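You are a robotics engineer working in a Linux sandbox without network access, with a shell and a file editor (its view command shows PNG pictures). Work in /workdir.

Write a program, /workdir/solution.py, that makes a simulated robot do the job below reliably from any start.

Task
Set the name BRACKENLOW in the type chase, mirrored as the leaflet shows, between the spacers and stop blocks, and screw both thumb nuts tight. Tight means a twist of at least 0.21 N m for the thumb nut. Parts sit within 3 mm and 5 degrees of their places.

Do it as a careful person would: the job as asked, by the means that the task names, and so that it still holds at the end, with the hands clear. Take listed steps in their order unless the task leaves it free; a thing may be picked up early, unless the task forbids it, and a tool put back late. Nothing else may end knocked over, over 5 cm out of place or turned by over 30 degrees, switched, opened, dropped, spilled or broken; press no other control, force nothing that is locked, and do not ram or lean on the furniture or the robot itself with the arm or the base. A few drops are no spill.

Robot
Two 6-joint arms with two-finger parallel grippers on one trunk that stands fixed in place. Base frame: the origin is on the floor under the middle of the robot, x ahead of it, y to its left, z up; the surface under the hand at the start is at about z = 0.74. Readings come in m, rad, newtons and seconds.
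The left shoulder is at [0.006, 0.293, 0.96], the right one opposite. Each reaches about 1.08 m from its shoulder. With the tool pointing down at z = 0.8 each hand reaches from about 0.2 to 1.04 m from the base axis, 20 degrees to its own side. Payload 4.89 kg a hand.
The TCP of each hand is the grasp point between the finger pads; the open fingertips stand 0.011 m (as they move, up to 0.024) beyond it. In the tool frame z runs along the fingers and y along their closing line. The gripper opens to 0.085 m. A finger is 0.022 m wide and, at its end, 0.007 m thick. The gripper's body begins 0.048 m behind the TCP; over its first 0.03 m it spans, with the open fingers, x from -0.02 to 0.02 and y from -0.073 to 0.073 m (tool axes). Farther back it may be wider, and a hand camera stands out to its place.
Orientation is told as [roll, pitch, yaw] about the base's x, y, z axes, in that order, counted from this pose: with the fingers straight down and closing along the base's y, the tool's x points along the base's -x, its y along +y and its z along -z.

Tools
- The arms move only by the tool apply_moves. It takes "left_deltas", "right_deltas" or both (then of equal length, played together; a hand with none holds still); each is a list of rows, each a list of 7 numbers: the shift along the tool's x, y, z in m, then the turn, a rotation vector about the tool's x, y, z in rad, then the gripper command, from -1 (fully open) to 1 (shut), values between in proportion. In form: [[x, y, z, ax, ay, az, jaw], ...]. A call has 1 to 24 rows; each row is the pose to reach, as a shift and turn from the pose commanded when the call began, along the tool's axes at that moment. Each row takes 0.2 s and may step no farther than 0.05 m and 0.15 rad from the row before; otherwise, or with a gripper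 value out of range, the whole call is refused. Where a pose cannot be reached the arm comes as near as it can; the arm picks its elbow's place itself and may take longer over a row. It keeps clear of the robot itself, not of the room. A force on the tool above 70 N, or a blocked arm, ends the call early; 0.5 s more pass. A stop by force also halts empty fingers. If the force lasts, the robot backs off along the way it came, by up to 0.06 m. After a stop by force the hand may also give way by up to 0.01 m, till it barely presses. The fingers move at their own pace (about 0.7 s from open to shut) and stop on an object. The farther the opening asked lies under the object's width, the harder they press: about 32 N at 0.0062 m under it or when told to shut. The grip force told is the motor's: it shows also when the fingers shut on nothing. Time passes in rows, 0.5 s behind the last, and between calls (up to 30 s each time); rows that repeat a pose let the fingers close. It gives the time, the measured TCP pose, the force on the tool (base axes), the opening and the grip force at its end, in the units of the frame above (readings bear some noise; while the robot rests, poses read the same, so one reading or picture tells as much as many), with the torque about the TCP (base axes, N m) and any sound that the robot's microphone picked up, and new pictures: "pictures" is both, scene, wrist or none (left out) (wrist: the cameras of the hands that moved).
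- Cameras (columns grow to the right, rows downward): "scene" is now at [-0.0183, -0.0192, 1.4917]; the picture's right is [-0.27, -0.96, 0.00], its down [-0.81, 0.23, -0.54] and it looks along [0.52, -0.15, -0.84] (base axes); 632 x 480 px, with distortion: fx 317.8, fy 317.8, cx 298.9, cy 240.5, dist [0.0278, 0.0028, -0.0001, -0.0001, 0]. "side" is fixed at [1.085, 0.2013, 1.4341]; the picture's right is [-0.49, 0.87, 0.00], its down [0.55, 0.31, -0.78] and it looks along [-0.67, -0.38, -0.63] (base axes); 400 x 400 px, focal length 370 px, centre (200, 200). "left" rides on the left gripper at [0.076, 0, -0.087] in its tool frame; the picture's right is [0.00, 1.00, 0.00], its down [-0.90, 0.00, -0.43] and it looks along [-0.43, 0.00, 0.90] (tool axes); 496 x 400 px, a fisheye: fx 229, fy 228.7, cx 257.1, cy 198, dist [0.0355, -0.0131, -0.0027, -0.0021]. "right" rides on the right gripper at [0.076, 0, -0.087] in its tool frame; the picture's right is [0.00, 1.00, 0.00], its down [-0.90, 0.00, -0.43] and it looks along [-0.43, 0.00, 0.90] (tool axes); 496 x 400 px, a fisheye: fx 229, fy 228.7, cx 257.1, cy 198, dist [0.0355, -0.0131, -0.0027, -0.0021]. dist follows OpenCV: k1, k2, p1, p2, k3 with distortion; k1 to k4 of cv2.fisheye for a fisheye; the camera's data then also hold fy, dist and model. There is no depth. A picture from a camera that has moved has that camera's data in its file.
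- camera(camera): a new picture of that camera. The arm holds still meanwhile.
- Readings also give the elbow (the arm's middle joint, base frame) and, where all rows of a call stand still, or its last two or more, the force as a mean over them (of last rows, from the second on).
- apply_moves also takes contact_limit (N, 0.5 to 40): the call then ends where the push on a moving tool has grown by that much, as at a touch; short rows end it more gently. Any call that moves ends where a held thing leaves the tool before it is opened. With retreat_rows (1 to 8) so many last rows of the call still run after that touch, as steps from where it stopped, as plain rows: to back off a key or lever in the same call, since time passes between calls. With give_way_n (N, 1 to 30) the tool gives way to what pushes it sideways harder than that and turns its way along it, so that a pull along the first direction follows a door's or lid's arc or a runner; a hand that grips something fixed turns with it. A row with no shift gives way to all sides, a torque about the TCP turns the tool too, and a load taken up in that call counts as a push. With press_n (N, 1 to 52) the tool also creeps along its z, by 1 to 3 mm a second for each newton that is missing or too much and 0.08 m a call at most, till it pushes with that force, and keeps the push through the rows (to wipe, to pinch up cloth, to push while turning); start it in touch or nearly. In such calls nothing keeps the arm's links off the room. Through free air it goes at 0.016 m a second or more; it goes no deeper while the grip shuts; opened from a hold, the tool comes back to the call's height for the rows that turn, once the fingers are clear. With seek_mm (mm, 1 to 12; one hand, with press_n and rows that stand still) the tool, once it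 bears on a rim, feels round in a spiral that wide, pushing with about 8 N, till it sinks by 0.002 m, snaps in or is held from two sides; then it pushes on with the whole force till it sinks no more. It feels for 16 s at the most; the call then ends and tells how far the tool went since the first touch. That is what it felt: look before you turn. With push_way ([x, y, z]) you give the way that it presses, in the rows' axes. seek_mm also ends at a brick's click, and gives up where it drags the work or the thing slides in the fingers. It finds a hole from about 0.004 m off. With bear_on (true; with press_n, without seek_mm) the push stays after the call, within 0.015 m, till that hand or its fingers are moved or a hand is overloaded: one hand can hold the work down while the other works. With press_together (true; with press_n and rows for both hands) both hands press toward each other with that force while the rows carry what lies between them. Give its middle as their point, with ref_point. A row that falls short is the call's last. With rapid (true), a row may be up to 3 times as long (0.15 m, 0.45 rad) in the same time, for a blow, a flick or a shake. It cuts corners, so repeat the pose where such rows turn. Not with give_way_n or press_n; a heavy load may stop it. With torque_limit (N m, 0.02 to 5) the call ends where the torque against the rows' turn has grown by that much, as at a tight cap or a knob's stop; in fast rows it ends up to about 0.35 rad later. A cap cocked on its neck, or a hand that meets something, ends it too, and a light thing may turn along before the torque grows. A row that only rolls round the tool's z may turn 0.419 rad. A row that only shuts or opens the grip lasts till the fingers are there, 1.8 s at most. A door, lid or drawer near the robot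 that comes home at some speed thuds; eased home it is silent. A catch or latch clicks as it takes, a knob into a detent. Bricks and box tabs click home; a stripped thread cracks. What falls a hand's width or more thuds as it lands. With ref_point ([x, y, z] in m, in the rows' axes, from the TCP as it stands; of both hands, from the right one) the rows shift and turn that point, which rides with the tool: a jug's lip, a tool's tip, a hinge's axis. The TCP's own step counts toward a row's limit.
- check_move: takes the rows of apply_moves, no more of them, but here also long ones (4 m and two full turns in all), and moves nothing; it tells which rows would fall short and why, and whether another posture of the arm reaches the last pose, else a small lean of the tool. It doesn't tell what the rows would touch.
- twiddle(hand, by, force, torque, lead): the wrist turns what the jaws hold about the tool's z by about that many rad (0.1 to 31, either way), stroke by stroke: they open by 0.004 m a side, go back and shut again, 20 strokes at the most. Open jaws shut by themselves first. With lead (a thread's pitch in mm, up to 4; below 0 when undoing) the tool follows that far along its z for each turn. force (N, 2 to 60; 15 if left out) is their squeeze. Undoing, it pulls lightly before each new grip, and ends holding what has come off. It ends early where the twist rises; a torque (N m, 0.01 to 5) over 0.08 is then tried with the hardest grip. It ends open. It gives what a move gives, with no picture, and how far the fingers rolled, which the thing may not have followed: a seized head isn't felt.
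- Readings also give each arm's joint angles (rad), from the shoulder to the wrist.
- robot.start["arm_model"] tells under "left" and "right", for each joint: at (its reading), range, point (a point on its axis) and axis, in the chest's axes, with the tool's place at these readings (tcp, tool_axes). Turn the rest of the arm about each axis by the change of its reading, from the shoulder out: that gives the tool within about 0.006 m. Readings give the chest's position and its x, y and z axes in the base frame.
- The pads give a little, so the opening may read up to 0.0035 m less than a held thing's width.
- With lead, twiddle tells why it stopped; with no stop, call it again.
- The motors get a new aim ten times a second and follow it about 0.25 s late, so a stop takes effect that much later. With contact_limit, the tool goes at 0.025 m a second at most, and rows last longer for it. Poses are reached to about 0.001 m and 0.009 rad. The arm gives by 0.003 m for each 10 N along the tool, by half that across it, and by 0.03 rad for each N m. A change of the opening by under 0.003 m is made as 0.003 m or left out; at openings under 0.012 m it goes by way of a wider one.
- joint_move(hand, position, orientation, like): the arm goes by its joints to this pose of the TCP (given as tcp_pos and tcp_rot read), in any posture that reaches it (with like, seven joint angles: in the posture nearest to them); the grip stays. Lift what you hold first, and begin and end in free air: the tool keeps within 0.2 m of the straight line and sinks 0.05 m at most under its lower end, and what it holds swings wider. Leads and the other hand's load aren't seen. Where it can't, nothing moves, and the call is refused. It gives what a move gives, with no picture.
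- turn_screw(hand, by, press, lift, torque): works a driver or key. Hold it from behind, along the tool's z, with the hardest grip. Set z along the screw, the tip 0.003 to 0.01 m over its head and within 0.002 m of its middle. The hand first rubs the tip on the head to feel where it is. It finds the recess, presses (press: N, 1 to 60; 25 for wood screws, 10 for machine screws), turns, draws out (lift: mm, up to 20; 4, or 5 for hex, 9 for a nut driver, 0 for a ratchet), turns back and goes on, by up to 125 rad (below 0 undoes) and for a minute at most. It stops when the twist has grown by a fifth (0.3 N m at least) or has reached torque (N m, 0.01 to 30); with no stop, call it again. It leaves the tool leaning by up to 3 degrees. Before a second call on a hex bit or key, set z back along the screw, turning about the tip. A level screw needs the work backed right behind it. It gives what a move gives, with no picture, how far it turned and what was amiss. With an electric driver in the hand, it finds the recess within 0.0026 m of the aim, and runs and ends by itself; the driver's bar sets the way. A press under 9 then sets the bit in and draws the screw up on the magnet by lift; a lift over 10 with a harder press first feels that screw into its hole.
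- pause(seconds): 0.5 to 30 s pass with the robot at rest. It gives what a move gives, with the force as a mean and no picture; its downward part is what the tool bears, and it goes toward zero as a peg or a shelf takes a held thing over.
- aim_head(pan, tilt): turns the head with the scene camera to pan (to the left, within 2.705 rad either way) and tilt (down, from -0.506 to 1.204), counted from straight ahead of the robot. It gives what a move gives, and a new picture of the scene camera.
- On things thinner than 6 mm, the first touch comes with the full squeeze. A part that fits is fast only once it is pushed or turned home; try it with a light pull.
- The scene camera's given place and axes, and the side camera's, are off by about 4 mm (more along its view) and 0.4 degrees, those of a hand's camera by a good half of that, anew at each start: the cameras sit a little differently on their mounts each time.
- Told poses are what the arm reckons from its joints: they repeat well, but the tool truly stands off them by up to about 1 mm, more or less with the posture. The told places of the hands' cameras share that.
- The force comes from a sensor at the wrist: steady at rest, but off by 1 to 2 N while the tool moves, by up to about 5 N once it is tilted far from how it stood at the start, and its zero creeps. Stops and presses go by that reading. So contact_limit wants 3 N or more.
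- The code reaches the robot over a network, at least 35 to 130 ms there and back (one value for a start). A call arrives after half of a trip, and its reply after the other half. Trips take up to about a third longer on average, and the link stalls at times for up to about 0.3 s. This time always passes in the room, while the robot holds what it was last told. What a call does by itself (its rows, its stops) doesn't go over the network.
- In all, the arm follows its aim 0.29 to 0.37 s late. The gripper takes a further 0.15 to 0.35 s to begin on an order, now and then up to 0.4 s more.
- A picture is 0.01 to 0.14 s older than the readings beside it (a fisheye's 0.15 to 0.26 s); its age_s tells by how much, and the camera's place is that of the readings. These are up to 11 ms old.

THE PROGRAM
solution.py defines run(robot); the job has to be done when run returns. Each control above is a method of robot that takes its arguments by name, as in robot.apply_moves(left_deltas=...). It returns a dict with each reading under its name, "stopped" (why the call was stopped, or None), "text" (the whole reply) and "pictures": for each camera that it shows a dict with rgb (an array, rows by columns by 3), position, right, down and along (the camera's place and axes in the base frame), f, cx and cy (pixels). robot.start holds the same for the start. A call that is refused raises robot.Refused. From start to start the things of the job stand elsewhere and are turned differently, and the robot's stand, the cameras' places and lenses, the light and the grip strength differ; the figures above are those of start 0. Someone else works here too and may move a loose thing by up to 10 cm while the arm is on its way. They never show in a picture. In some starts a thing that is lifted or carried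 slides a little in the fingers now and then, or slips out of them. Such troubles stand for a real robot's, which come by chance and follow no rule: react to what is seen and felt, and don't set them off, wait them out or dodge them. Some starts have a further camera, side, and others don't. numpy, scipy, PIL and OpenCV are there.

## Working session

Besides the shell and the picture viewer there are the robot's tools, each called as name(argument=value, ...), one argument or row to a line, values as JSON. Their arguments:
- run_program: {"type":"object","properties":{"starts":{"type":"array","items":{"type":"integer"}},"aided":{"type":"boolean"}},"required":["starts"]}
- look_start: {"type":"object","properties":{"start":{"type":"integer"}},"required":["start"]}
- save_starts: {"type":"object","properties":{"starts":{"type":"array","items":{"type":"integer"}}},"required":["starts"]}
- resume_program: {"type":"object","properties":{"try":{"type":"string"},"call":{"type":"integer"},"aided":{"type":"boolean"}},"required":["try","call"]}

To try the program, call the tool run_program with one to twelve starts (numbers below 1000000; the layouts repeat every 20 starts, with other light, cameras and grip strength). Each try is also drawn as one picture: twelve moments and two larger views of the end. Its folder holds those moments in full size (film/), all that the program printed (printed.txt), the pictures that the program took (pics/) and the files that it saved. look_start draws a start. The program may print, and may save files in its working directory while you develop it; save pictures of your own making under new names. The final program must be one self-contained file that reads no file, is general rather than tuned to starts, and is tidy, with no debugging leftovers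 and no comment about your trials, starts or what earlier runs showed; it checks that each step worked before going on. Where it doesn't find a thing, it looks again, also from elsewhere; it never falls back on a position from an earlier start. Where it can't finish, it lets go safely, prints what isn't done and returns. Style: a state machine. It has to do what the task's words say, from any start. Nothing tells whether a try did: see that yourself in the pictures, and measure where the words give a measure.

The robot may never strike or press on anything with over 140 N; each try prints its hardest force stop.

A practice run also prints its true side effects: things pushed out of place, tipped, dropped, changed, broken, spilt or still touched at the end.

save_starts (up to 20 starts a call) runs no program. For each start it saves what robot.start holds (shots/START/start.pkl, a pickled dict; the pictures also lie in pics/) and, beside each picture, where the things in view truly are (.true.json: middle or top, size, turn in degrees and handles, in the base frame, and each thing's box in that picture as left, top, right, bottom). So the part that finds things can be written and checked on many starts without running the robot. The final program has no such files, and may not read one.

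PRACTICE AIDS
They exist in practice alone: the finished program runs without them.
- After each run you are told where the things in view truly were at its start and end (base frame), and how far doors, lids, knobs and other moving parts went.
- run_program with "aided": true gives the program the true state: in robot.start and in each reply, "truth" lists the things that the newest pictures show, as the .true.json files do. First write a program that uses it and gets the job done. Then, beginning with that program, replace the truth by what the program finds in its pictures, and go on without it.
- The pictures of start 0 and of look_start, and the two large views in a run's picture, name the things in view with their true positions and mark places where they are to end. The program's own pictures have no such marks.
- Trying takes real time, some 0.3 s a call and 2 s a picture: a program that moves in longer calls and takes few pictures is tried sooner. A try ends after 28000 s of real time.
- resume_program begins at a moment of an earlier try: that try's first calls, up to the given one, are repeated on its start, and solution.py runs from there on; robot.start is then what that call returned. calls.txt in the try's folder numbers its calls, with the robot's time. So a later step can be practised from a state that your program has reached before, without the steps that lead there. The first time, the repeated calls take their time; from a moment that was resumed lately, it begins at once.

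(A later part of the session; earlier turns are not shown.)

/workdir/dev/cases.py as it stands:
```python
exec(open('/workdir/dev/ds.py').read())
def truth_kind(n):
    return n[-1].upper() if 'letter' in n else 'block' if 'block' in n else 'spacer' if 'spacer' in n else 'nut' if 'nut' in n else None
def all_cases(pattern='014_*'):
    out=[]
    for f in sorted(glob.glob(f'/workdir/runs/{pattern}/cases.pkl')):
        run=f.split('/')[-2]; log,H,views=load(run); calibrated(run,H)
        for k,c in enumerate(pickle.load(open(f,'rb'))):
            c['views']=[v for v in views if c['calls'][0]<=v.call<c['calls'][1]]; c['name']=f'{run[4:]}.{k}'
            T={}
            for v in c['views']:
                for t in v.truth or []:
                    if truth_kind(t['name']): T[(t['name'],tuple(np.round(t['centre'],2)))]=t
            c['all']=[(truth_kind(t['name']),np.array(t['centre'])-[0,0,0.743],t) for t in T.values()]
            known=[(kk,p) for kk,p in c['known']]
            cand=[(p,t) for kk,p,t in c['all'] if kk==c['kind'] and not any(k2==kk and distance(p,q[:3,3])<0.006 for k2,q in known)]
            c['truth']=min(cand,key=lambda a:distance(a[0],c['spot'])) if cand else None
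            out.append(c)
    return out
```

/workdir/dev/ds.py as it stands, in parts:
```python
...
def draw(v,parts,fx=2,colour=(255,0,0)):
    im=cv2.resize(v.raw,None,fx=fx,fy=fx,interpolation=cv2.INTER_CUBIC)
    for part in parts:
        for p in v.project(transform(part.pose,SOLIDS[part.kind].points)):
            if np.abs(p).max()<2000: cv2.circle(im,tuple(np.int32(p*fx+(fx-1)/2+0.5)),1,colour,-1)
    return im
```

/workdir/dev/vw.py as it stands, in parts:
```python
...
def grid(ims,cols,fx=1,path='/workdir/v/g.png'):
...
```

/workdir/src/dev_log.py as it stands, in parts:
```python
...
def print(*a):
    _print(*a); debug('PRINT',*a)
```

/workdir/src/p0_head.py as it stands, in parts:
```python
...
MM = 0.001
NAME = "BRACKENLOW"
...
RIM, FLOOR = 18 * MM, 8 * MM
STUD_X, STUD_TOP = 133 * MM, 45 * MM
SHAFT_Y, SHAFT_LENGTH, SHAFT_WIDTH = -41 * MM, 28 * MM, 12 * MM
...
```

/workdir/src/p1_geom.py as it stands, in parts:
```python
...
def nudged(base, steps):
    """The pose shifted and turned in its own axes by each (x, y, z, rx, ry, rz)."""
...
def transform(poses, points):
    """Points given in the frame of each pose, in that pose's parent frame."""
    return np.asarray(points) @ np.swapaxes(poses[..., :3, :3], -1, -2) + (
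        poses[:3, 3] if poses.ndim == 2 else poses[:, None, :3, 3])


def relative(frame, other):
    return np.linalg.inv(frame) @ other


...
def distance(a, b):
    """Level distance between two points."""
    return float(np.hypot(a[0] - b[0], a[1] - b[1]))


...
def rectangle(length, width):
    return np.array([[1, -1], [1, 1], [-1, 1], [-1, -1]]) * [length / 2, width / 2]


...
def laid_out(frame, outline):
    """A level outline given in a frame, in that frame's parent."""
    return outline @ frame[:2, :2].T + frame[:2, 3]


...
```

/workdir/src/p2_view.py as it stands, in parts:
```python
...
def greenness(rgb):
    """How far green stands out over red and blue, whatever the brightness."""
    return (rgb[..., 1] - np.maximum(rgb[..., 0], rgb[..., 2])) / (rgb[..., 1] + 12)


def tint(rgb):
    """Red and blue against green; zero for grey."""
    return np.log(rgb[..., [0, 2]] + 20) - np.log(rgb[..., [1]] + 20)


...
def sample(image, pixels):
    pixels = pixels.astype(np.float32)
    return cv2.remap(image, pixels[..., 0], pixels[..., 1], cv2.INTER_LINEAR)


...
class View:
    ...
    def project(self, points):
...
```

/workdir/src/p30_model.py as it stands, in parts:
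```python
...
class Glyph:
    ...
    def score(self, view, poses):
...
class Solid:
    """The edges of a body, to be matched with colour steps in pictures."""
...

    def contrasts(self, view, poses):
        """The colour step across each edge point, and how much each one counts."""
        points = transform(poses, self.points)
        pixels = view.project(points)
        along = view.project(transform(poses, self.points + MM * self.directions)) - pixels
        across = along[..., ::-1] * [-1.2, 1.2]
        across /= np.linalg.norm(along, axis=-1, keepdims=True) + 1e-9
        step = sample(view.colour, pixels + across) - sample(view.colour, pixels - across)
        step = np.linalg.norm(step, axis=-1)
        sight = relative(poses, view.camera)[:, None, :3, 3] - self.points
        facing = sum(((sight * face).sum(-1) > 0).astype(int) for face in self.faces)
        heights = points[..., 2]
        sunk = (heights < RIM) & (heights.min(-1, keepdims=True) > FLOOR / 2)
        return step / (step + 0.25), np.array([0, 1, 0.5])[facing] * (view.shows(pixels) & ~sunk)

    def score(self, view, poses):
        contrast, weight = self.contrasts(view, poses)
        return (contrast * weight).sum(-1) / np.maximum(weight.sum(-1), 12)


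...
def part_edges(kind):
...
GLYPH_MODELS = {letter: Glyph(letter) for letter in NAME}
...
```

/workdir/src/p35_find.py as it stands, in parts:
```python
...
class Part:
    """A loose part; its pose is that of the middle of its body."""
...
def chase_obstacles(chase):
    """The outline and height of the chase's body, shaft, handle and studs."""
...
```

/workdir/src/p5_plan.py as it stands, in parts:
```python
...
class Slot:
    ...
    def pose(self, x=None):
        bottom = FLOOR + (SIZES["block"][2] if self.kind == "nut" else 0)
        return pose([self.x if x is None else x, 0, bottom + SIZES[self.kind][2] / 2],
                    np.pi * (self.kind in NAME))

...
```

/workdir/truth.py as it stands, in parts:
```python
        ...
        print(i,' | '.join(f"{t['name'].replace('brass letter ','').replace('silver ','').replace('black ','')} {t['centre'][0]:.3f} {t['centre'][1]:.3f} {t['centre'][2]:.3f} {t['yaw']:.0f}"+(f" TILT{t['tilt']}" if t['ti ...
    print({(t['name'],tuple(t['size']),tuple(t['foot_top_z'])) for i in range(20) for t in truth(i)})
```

View /workdir/v/g.png

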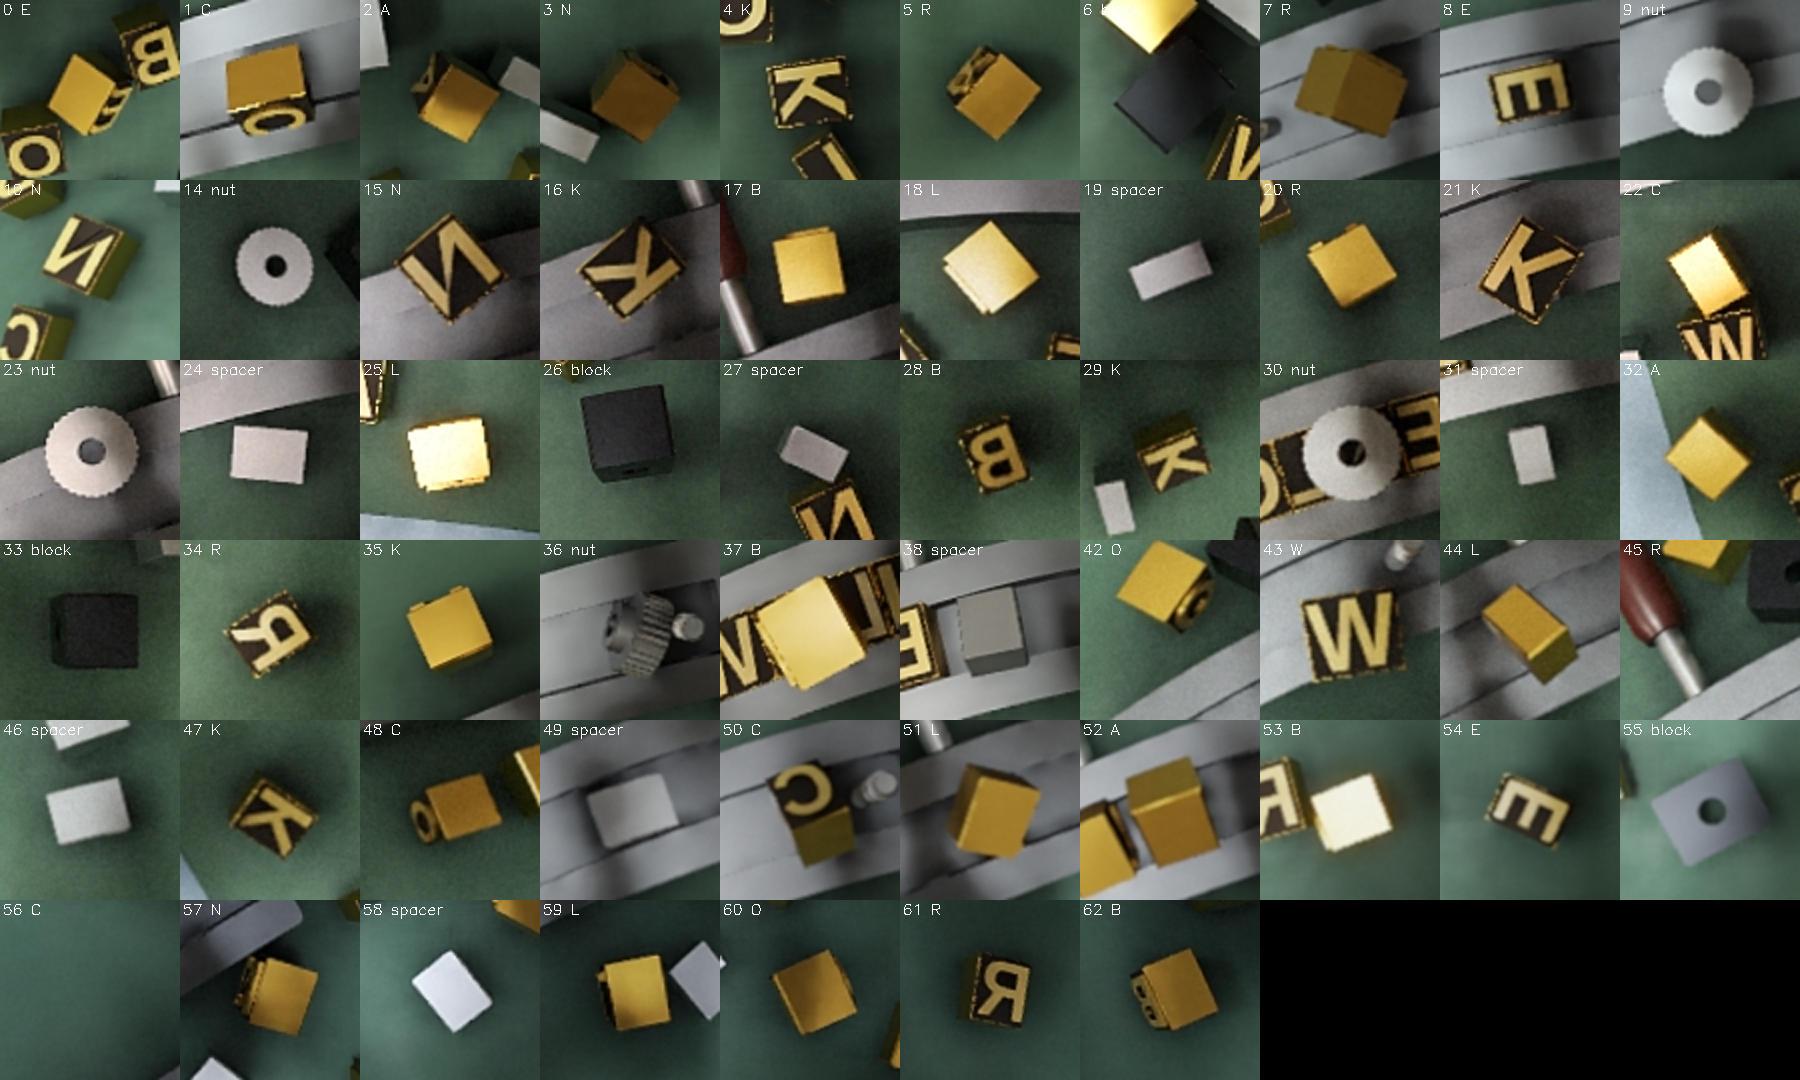

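```bash
cd /workdir && python - <<'E'
def sub(path, old, new):
    s=open(path).read(); assert s.count(old)==1,(path,old,s.count(old)); open(path,'w').write(s.replace(old,new))
sub('src/p0_head.py','STUD_X, STUD_TOP','POCKET_LENGTH, POCKET_WIDTH = 299 * MM, 26 * MM\nSTUD_X, STUD_TOP')
E
cat > src/p37_hunt.py <<'E'


# ---------------------------------------------------------------- finding fallen parts

QUARTER_TURNS = nudged(np.eye(4), np.c_[np.zeros((24, 3)), Rotation.create_group("O").as_rotvec()])


class Relief:
    """The heights of all that is known round a spot, for things to come to rest on."""

    HALF = 80

    def __init__(self, spot, chase, parts):
        self.corner = spot[:2] - self.HALF * MM
        self.heights = np.zeros((2 * self.HALF, 2 * self.HALF), np.float32)
        body, *others = chase_obstacles(chase)
        pocket = laid_out(chase, rectangle(POCKET_LENGTH, POCKET_WIDTH)), FLOOR
        others += [(part.outline(), part.top) for part in parts]
        for outline, top in [body, pocket] + sorted(others, key=lambda other: other[1]):
            cv2.fillConvexPoly(self.heights, np.int32((outline - self.corner) / MM * 16), top, shift=4)
        self.heights = cv2.erode(self.heights, np.ones((5, 5)))

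    def settled(self, poses, points):
        """The poses raised or lowered till one of their points touches."""
        points = transform(poses, points)
        cells = np.clip(np.int32((points[..., :2] - self.corner) / MM + 0.5), 0, 2 * self.HALF - 1)
        poses[:, 2, 3] += (self.heights[cells[..., 1], cells[..., 0]] - points[..., 2]).max(-1)
        return poses


def stuff_of(kind, view):
    """Which pixels have a colour that a part of this kind can have."""
    red, blue = np.moveaxis(tint(view.rgb), -1, 0)
    brass = (red - blue > 0.2) & (red < 0.45)
    if kind in NAME:
        likely = brass | (view.rgb[..., 0] > 235)
    else:
        likely = (np.abs(red - blue) < 0.22) & (greenness(view.rgb) < 0.06)
    return cv2.GaussianBlur(np.float32(likely), (0, 0), 1)


def climb(score, settle, poses, stages):
    """Lets the best poses take random steps uphill; each stage is (survivors, step size)."""
    rng = np.random.default_rng(0)
    values = np.concatenate([score(poses[i:i + 1000]) for i in range(0, len(poses), 1000)])
    for survivors, size in stages:
        order = np.argsort(-values)[:survivors]
        poses, values = poses[order], values[order]
        for _ in range(14):
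            steps = rng.normal(size=(len(poses), 6)) * np.repeat([size, size / (14 * MM)], 3)
            moved = settle(nudged(poses, steps * (rng.random(steps.shape) < 0.5)))
            found = score(moved)
            poses[found > values], values = moved[found > values], np.maximum(found, values)
    return poses[np.argsort(-values)]


def hunt(views, kind, spot, relief, reach=35 * MM):
    """The best fit for a part that may lie any way up and on anything near a spot."""
    solid = Solid(part_edges(kind), 6 * MM)
    stuffs = [stuff_of(kind, view) for view in views]

    def likeness(poses, width=1.2):
        edges = filled = total = 0
        for view, stuff in zip(views, stuffs):
            contrast, weight = solid.contrasts(view, poses, width)
            inside = sample(stuff, view.project(transform(poses, 0.8 * solid.points)))
            edges += (contrast * weight).sum(-1)
            filled += (inside * weight).sum(-1)
            total += weight.sum(-1)
        total = np.maximum(total, 12 * len(views))
        return edges / total, filled / total

    def legibility(poses):
        facing = np.array([np.clip(relative(poses, view.camera)[:, 2, 3] - 0.03, 0, 0.05)
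                           for view in views])
        read = np.array([GLYPH_MODELS[kind].score(view, poses) - 0.35 for view in views])
        return (facing * read).sum(0) / (facing.sum(0) + 0.02)

    def settle(poses):
        return relief.settled(poses, solid.points)

    rng = np.random.default_rng(0)
    count = 6000
    level = nudged(np.eye(4), np.outer(rng.random(count), [0, 0, 0, 0, 0, np.pi]))
    poses = np.r_[level @ rng.choice(QUARTER_TURNS, count), np.tile(np.eye(4), (count, 1, 1))]
    poses[count:, :3, :3] = Rotation.random(count, rng).as_matrix()
    poses[:, :2, 3] = spot[:2] + rng.uniform(-reach, reach, (2 * count, 2))
    poses = climb(lambda poses: sum(likeness(poses, 3)), settle, settle(poses),
                  [(400, 3 * MM), (150, 2 * MM), (60, 1.2 * MM)])
    poses = settle((poses[:8, None] @ QUARTER_TURNS).reshape(-1, 4, 4))
    poses = climb(lambda poses: sum(likeness(poses)) + (0.5 * legibility(poses) if kind in NAME else 0),
                  settle, poses, [(192, 1.2 * MM), (96, MM), (40, 0.6 * MM), (10, 0.3 * MM)])
    edges, filled = likeness(poses[:1])
    part = Part(kind, poses[0], float(edges[0] * filled[0]))
    part.info = float(edges[0]), float(filled[0]), float(legibility(poses[:1])[0]) if kind in NAME else 0
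    return part
E
python - <<'E'
def sub(path, old, new):
    s=open(path).read(); assert s.count(old)==1,(path,old,s.count(old)); open(path,'w').write(s.replace(old,new))
sub('/workdir/src/p30_model.py','def contrasts(self, view, poses):','def contrasts(self, view, poses, width=1.2):')
sub('/workdir/src/p30_model.py','along[..., ::-1] * [-1.2, 1.2]','along[..., ::-1] * [-width, width]')
E
cat > dev/t11.py <<'E'
exec(open('/workdir/dev/cases.py').read())
C=all_cases(); ims=[]
sel=[int(a) for a in sys.argv[2:]] or range(len(C))
rng=np.random.default_rng(1)
def known_parts(c):
    out=[]
    for k,q in c['known']:
        m=[(p,t) for kk,p,t in c['all'] if kk==k and distance(p,q[:3,3])<0.02]
        if m and distance(m[0][0],q[:3,3])>0.002: q=pose(m[0][0],np.radians(m[0][1]['yaw']))
        out.append(Part(k,q))
    for k,p,t in c['all']:   # earlier dropped parts count as known
        if t is not c['truth'][1] and not any(distance(p,o.position)<0.006 for o in out) and distance(p,c['truth'][0])>0.004: out.append(Part(k,pose(p,np.radians(t['yaw']))))
    return out
for i in sel:
    c=C[i]
    if not c['truth']: continue
    p,t=c['truth']
    if distance(p,c['spot'])>0.045 or (len(sys.argv)<3 and i%2!=int(sys.argv[1])): continue
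    spot=p[:2]+rng.uniform(-0.02,0.02,2)
    t0=time.process_time()
    part=hunt(c['views'],c['kind'],spot,Relief(spot,c['chase'],known_parts(c)))
    tilt=np.degrees(np.arccos(np.clip(part.pose[2,2],-1,1))); tt=t['tilt']
    if c['kind'] not in NAME: tilt,tt=min(tilt,180-tilt),min(tt,180-tt)
    err=(part.position-p)*1e3
    print(i,c['kind'],np.round(part.info,2),'err',err.round(1),'tilt',round(tilt),tt,'top',round(part.top*1e3),round((t['foot_top_z'][1]-.743)*1e3),f'{time.process_time()-t0:.1f}s','BAD' if np.abs(err).max()>2.5 or abs(tilt-tt)>12 else '',flush=True)
    for v in (c['views'][-1],c['views'][0],c['views'][3]):
        u=v.project(p); x,y=np.int32(np.clip(u,40,[455,359]))
        im=draw(v,[part],2)[2*y-80:2*y+80,2*x-80:2*x+80].copy(); cv2.putText(im,f'{i} {c["kind"]}',(2,14),0,0.5,(255,255,255),1); ims.append(im)
grid(ims,12,path=f'/workdir/v/h{sys.argv[1]}.png')
E
export OMP_NUM_THREADS=1 OPENBLAS_NUM_THREADS=1; (python dev/t11.py 0 > v/o0.txt 2>&1 &  python dev/t11.py 1 > v/o1.txt 2>&1; wait); sort -n v/o0.txt v/o1.txt
```

```text
1 C [0.66 0.97 0.45] err [ 0.3 -1.   0.4] tilt 50 46 top 37 37 3.8s 
7 R [0.66 0.99 0.03] err [ 0.5 -0.2 -0.7] tilt 87 96 top 41 42 3.5s 
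9 nut [0.7 1.  0. ] err [ 0.9 -0.6  0.5] tilt 0 0 top 33 33 4.6s 
15 N [0.64 0.98 0.57] err [ 0.1 -1.1 -0.3] tilt 0 0 top 41 41 4.3s 
17 B [0.63 0.98 0.14] err [-0.1 -1.  -0.5] tilt 4 90 top 25 25 3.8s BAD
19 spacer [0.55 0.62 0.  ] err [ 0.2 -1.1  1. ] tilt 6 0 top 22 19 2.0s 
21 K [0.64 0.99 0.58] err [ 1.1 -0.7 -0.3] tilt 0 0 top 41 41 3.9s 
23 nut [0.71 1.   0.  ] err [0.  0.  0.5] tilt 0 0 top 33 33 4.6s 
25 L [0.67 0.92 0.28] err [ 0.2 -0.3  0.9] tilt 85 90 top 18 16 3.4s 
27 spacer [0.56 0.64 0.  ] err [-2.4  1.5  2.9] tilt 7 90 top 27 25 1.9s BAD
31 spacer [0.42 0.96 0.  ] err [ 46.8 -46.1  31.1] tilt 74 90 top 58 25 2.0s BAD
33 block [0.6  0.52 0.  ] err [ 0.1 -0.2  0.4] tilt 88 90 top 33 32 3.9s 
35 K [0.66 0.99 0.06] err [-0.1  1.  -0.1] tilt 89 90 top 26 25 3.7s 
37 B [0.64 0.97 0.13] err [-0.1  0.2  0.5] tilt 87 90 top 52 50 3.6s 
43 W [0.59 0.95 0.57] err [ 0.2  0.5 -0.3] tilt 0 0 top 41 41 4.6s 
49 spacer [0.62 1.   0.  ] err [ 0.  -1.1  0.7] tilt 86 90 top 21 20 2.0s 
51 L [0.61 0.99 0.21] err [-0.1  0.4  0.4] tilt 68 104 top 38 36 3.4s BAD
53 B [0.59 0.96 0.16] err [ 0.   0.4 -0.5] tilt 4 90 top 25 25 3.6s BAD
55 block [0.62 0.7  0.  ] err [-0.3  0.   0.3] tilt 1 0 top 25 24 4.1s 
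59 L [0.68 0.99 0.29] err [-1.7  0.3  1.1] tilt 94 90 top 18 16 3.5s 
```

```bash
cd /workdir && cat build.sh && wc -l src/* && cat src/p0_head.py src/p1_geom.py src/p2_view.py
```

```text
#!/bin/bash
cd /workdir
cat src/p[0-9]*.py > solution.py
if [ "$1" = dev ]; then cat src/dev_log.py >> solution.py; fi
python -m py_compile solution.py && wc -l solution.py
   32 src/dev_log.py
   72 src/p0_head.py
   82 src/p1_geom.py
  107 src/p2_view.py
  112 src/p30_model.py
  218 src/p35_find.py
   96 src/p37_hunt.py
  169 src/p4_hand.py
  157 src/p5_plan.py
  345 src/p6_job.py
 1390 total
"""Set the name BRACKENLOW in the type chase and screw both thumb nuts tight.

The hand cameras find the parts by fitting models of them to the pictures.  A state
machine then fetches one part at a time in the leaflet's order, feels it into its
place and checks the result before it goes on.

Lengths are in metres and angles in radians.  Poses are 4 x 4 matrices in the base
frame, but with heights counted from the mat.
"""
import copy
import itertools
from dataclasses import dataclass

import cv2
import numpy as np
from scipy.optimize import least_squares
from scipy.spatial.transform import Rotation

MM = 0.001
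NAME = "BRACKENLOW"
TABLE_HEIGHT = 0.74

# Parts: length along the line, depth across it, and height.
DEPTH = 25 * MM
TYPE_HEIGHT = 23.3 * MM
SHOULDER_HEIGHT = 21.8 * MM
LETTER_WIDTHS = dict(zip(NAME, (18.9, 19.9, 21.6, 18.1, 20.8, 16.8, 22.5, 15.5, 23.5, 27.9)))
SIZES = {letter: np.array([width * MM, DEPTH, TYPE_HEIGHT])
         for letter, width in LETTER_WIDTHS.items()}
SIZES["spacer"] = np.array([12.0, 25.0, 19.7]) * MM
SIZES["block"] = np.array([32.0, 25.0, 24.0]) * MM
SIZES["nut"] = np.array([28.0, 28.0, 15.0]) * MM
HOLE_RADII = {"block": 4.5 * MM, "nut": 4.0 * MM}

# The chase's frame lies on the mat under its middle.  Its x runs from the B to the W,
# and the handle is on its -y side.
CHASE_LENGTH, CHASE_WIDTH = 315 * MM, 56 * MM
RIM, FLOOR = 18 * MM, 8 * MM
POCKET_LENGTH, POCKET_WIDTH = 299 * MM, 26 * MM
STUD_X, STUD_TOP = 133 * MM, 45 * MM
SHAFT_Y, SHAFT_LENGTH, SHAFT_WIDTH = -41 * MM, 28 * MM, 12 * MM
HANDLE_Y, HANDLE_LENGTH, HANDLE_WIDTH = -94 * MM, 80 * MM, 22 * MM

# Outlines of the mirrored glyphs in tenths of a millimetre; holes follow a slash.
GLYPHS = {
    "B": "-20,103 -46,96 -63,83 -70,67 -72,38 -50,6 -77,-17 -82,-42 -77,-70 -63,-88 -44,-99 "
         "-19,-104 77,-103 82,-100 81,95 77,104 / -19,-13 37,-13 41,-19 41,-70 -25,-69 -40,-54 "
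         "-41,-33 -33,-21 / 37,70 41,62 41,22 -2,21 -22,24 -31,37 -29,60 -15,70",
    "R": "-34,103 -56,92 -72,77 -81,57 -79,21 -68,0 -48,-14 -42,-21 -85,-96 -87,-104 -44,-104 "
         "-5,-33 2,-25 41,-26 43,-89 44,-104 78,-105 85,-99 84,102 75,104 / -14,69 40,67 42,46 "
         "41,10 9,10 -27,13 -40,31 -38,54 -25,66",
    "A": "-22,103 -93,-99 -90,-102 -53,-104 -36,-56 -32,-51 25,-52 37,-52 57,-104 93,-104 "
         "93,-89 68,-23 66,-11 43,53 29,99 18,105 / 2,66 28,-16 -23,-16 -24,-13",
    "C": "-20,104 -53,89 -70,66 -76,51 -61,40 -47,38 -25,66 -4,70 18,64 33,44 40,21 41,-18 "
         "29,-52 11,-66 -10,-70 -31,-60 -47,-33 -70,-40 -78,-51 -65,-76 -45,-94 -22,-103 "
         "3,-104 39,-94 63,-67 74,-32 77,12 72,43 61,71 43,90 18,102",
    "K": "-80,105 -76,91 -15,25 -8,12 -91,-99 -81,-105 -43,-102 14,-22 26,-13 46,-29 46,-103 "
         "75,-105 87,-102 88,-73 89,102 64,104 47,102 46,32 42,18 -38,104",
    "E": "-60,103 -65,95 -64,75 -59,70 29,68 34,65 33,24 29,18 -53,18 -57,12 -57,-8 -52,-16 "
         "29,-16 32,-22 33,-64 28,-68 10,-69 -66,-69 -71,-75 -70,-102 -53,-104 69,-104 71,-86 "
         "71,100 64,103",
    "N": "40,102 -50,-43 -55,-38 -55,97 -63,104 -100,102 -100,-69 -98,-106 -61,-62 42,39 56,50 "
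         "57,-99 61,-103 100,-104 100,-29 98,99 95,104",
    "L": "35,105 27,100 27,-64 21,-68 -59,-70 -65,-74 -65,-104 59,-104 65,-99 65,71 64,102",
    "O": "-13,105 -44,97 -64,87 -83,69 -99,38 -106,-12 -91,-56 -71,-81 -46,-96 -24,-103 "
         "11,-105 55,-94 87,-67 101,-33 104,-9 102,26 94,55 70,84 34,101 / -8,69 15,68 35,59 "
         "49,44 58,27 59,-11 52,-38 36,-58 18,-68 -9,-70 -28,-64 -47,-47 -57,-22 -57,18 -48,45 "
         "-30,62",
    "W": "95,105 86,101 57,-45 53,-41 22,100 15,104 -22,103 -53,-47 -60,-26 -85,99 -90,103 "
         "-118,103 -125,99 -86,-71 -77,-105 -35,-105 -29,-101 0,45 8,21 33,-104 65,-105 "
         "82,-101 125,94 124,103",
}


# ---------------------------------------------------------------- geometry

def pose(position=(0, 0, 0), yaw=0.0):
    matrix = np.eye(4)
    matrix[:3, :3] = Rotation.from_rotvec([0, 0, yaw]).as_matrix()
    matrix[:3, 3] = position
    return matrix


def nudged(base, steps):
    """The pose shifted and turned in its own axes by each (x, y, z, rx, ry, rz)."""
    steps = np.asarray(steps, float)
    moves = np.zeros(steps.shape[:-1] + (4, 4))
    moves[..., :3, :3] = Rotation.from_rotvec(steps[..., 3:]).as_matrix()
    moves[..., :3, 3] = steps[..., :3]
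    moves[..., 3, 3] = 1
    return base @ moves


def transform(poses, points):
    """Points given in the frame of each pose, in that pose's parent frame."""
    return np.asarray(points) @ np.swapaxes(poses[..., :3, :3], -1, -2) + (
        poses[:3, 3] if poses.ndim == 2 else poses[:, None, :3, 3])


def relative(frame, other):
    return np.linalg.inv(frame) @ other


def yaw_of(matrix):
    return float(np.arctan2(matrix[1, 0], matrix[0, 0]))


def wrap(angle, period=2 * np.pi):
    return (angle + period / 2) % period - period / 2


def distance(a, b):
    """Level distance between two points."""
    return float(np.hypot(a[0] - b[0], a[1] - b[1]))


def direction(yaw):
    return np.array([np.cos(yaw), np.sin(yaw)])


def rectangle(length, width):
    return np.array([[1, -1], [1, 1], [-1, 1], [-1, -1]]) * [length / 2, width / 2]


def circle(radius, count):
    return radius * direction(np.arange(count) * 2 * np.pi / count).T


def laid_out(frame, outline):
    """A level outline given in a frame, in that frame's parent."""
    return outline @ frame[:2, :2].T + frame[:2, 3]


def gap(a, b):
    """How far two convex outlines lie apart at least; negative where they overlap."""
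    edges = np.r_[np.roll(a, 1, 0) - a, np.roll(b, 1, 0) - b]
    normals = edges[:, ::-1] * [1, -1] / (np.linalg.norm(edges, axis=1, keepdims=True) + 1e-12)
    a, b = a @ normals.T, b @ normals.T
    return max((a.min(0) - b.max(0)).max(), (b.min(0) - a.max(0)).max())


def best_pose(score, start, spans, steps, rounds=4):
    """Maximises score(poses) on a grid round the start, then on ever finer ones."""
    steps = np.array(steps, float)
    counts = [int(round(span / step)) if step else 0 for span, step in zip(spans, steps)]
    best, value = start, -1.0
    for _ in range(2 * rounds + 1):
        grid = np.array(list(itertools.product(*[range(-n, n + 1) for n in counts]))) * steps
        poses = nudged(best, grid)
        values = np.concatenate([score(poses[i:i + 600]) for i in range(0, len(poses), 600)])
        best, value = poses[values.argmax()], float(values.max())
        counts = [1 if step else 0 for step in steps]
        steps *= 0.65
    return best, value


# ---------------------------------------------------------------- pictures

MAT_COLOUR = np.array([80, 105, 87])


def balanced(picture):
    """The picture with its colours scaled so that the green mat looks as it should."""
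    rgb = cv2.GaussianBlur(picture["rgb"].astype(np.float32), (0, 0), 0.6)
    red, green, blue = cv2.split(np.log(rgb + 3))
    on_mat = (green - (red + blue) / 2 > 0.13) & (np.abs(red - blue) < 0.7) & (green > 3.6)
    if on_mat.sum() < 1500:
        return rgb
    return rgb * (MAT_COLOUR / np.median(rgb[on_mat], 0)).astype(np.float32)


def greenness(rgb):
    """How far green stands out over red and blue, whatever the brightness."""
    return (rgb[..., 1] - np.maximum(rgb[..., 0], rgb[..., 2])) / (rgb[..., 1] + 12)


def tint(rgb):
    """Red and blue against green; zero for grey."""
    return np.log(rgb[..., [0, 2]] + 20) - np.log(rgb[..., [1]] + 20)


def plane_grid(frame, half_x, half_y, cell):
    """Points of a frame's xy plane, with rows along y and columns along x."""
    xs = np.arange(-round(half_x / cell), round(half_x / cell) + 1) * cell
    ys = np.arange(-round(half_y / cell), round(half_y / cell) + 1) * cell
    x, y = np.meshgrid(xs, ys)
    return transform(frame, np.dstack([x, y, np.zeros_like(x)]))


def sample(image, pixels):
    pixels = pixels.astype(np.float32)
    return cv2.remap(image, pixels[..., 0], pixels[..., 1], cv2.INTER_LINEAR)


def find_mat(picture):
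    """Corners of the green mat as the head camera sees it, or None."""
    points = plane_grid(pose([0.55, 0, TABLE_HEIGHT]), 0.45, 0.8, 4 * MM)
    axes = np.array([picture["right"], picture["down"], picture["along"]])
    rays = (points - picture["position"]) @ axes.T
    flat = rays[..., :2] / np.maximum(rays[..., 2:], 0.05)
    k1, k2 = picture.get("dist", (0, 0))[:2]
    square = (flat ** 2).sum(-1, keepdims=True)
    pixels = flat * (1 + k1 * square + k2 * square ** 2) * picture["f"]
    rgb = sample(balanced(picture), pixels + [picture["cx"], picture["cy"]])
    green = (greenness(cv2.blur(rgb, (3, 3))) > 0.08).astype(np.uint8)
    green = cv2.morphologyEx(green, cv2.MORPH_OPEN, np.ones((3, 3)))
    green = cv2.morphologyEx(green, cv2.MORPH_CLOSE, np.ones((7, 7)))
    count, labels, stats, _ = cv2.connectedComponentsWithStats(green)
    if count < 2 or stats[1:, cv2.CC_STAT_AREA].max() < 3000:
        return None
    mat = labels == 1 + stats[1:, cv2.CC_STAT_AREA].argmax()
    return cv2.boxPoints(cv2.minAreaRect(points[mat][:, :2].astype(np.float32))).astype(float)


class View:
    """A hand camera's fisheye picture with the tool pose that it was taken from."""

    def __init__(self, picture, hand):
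        self.hand, self.tool, self.opening = hand, hand.tool.copy(), hand.opening
        self.mat_height, self.last_row = hand.mat_height, -20 if hand.holding else 18
        self.focal = np.array([picture["f"], picture["fy"]])
        self.centre = np.array([picture["cx"], picture["cy"]])
        self.lens = picture["dist"]
        self.rgb = balanced(picture)
        self.gold = self.rgb[..., 0] - 0.7 * self.rgb[..., 2]
        self.colour = np.dstack([np.log(self.rgb + 20).mean(-1),
                                 1.6 * cv2.GaussianBlur(tint(self.rgb), (0, 0), 0.7)])

    @property
    def camera(self):
        """The camera's pose, by all that the hand has since learnt about itself."""
        camera = self.tool @ self.hand.mount
        camera[2, 3] += self.mat_height - self.hand.mat_height
        return camera

    def project(self, points):
        camera = self.camera
        rays = (points - camera[:3, 3]) @ camera[:3, :3]
        radius = np.hypot(rays[..., 0], rays[..., 1]) + 1e-12
        angle = np.arctan2(radius, rays[..., 2])
        square = np.minimum(angle, 1.3) ** 2
        bent = angle * (1 + square * np.polyval(self.lens[::-1], square))
        return rays[..., :2] * (bent / radius)[..., None] * self.focal + self.centre

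    def shows(self, pixels):
        """Which pixels lie in the picture and clear of the gripper."""
        across, down = np.moveaxis(pixels - self.centre, -1, 0)
        inside = (pixels[..., 1] > 2) & (np.hypot(across, down) < 1.03 * self.focal[0])
        between = (np.abs(across) < self.focal[0] * self.opening / 0.25 + 2) & (down < 120)
        return inside & ((down < self.last_row) | between & (self.last_row > 0))

    def of_load(self):
        """The same view with the held part left in."""
        view = copy.copy(self)
        view.last_row = 18
        return view

    def flat(self, image, points):
        """The image at a grid of points, and which of them can be seen."""
        pixels = self.project(points)
        return sample(image, pixels), self.shows(pixels)
```

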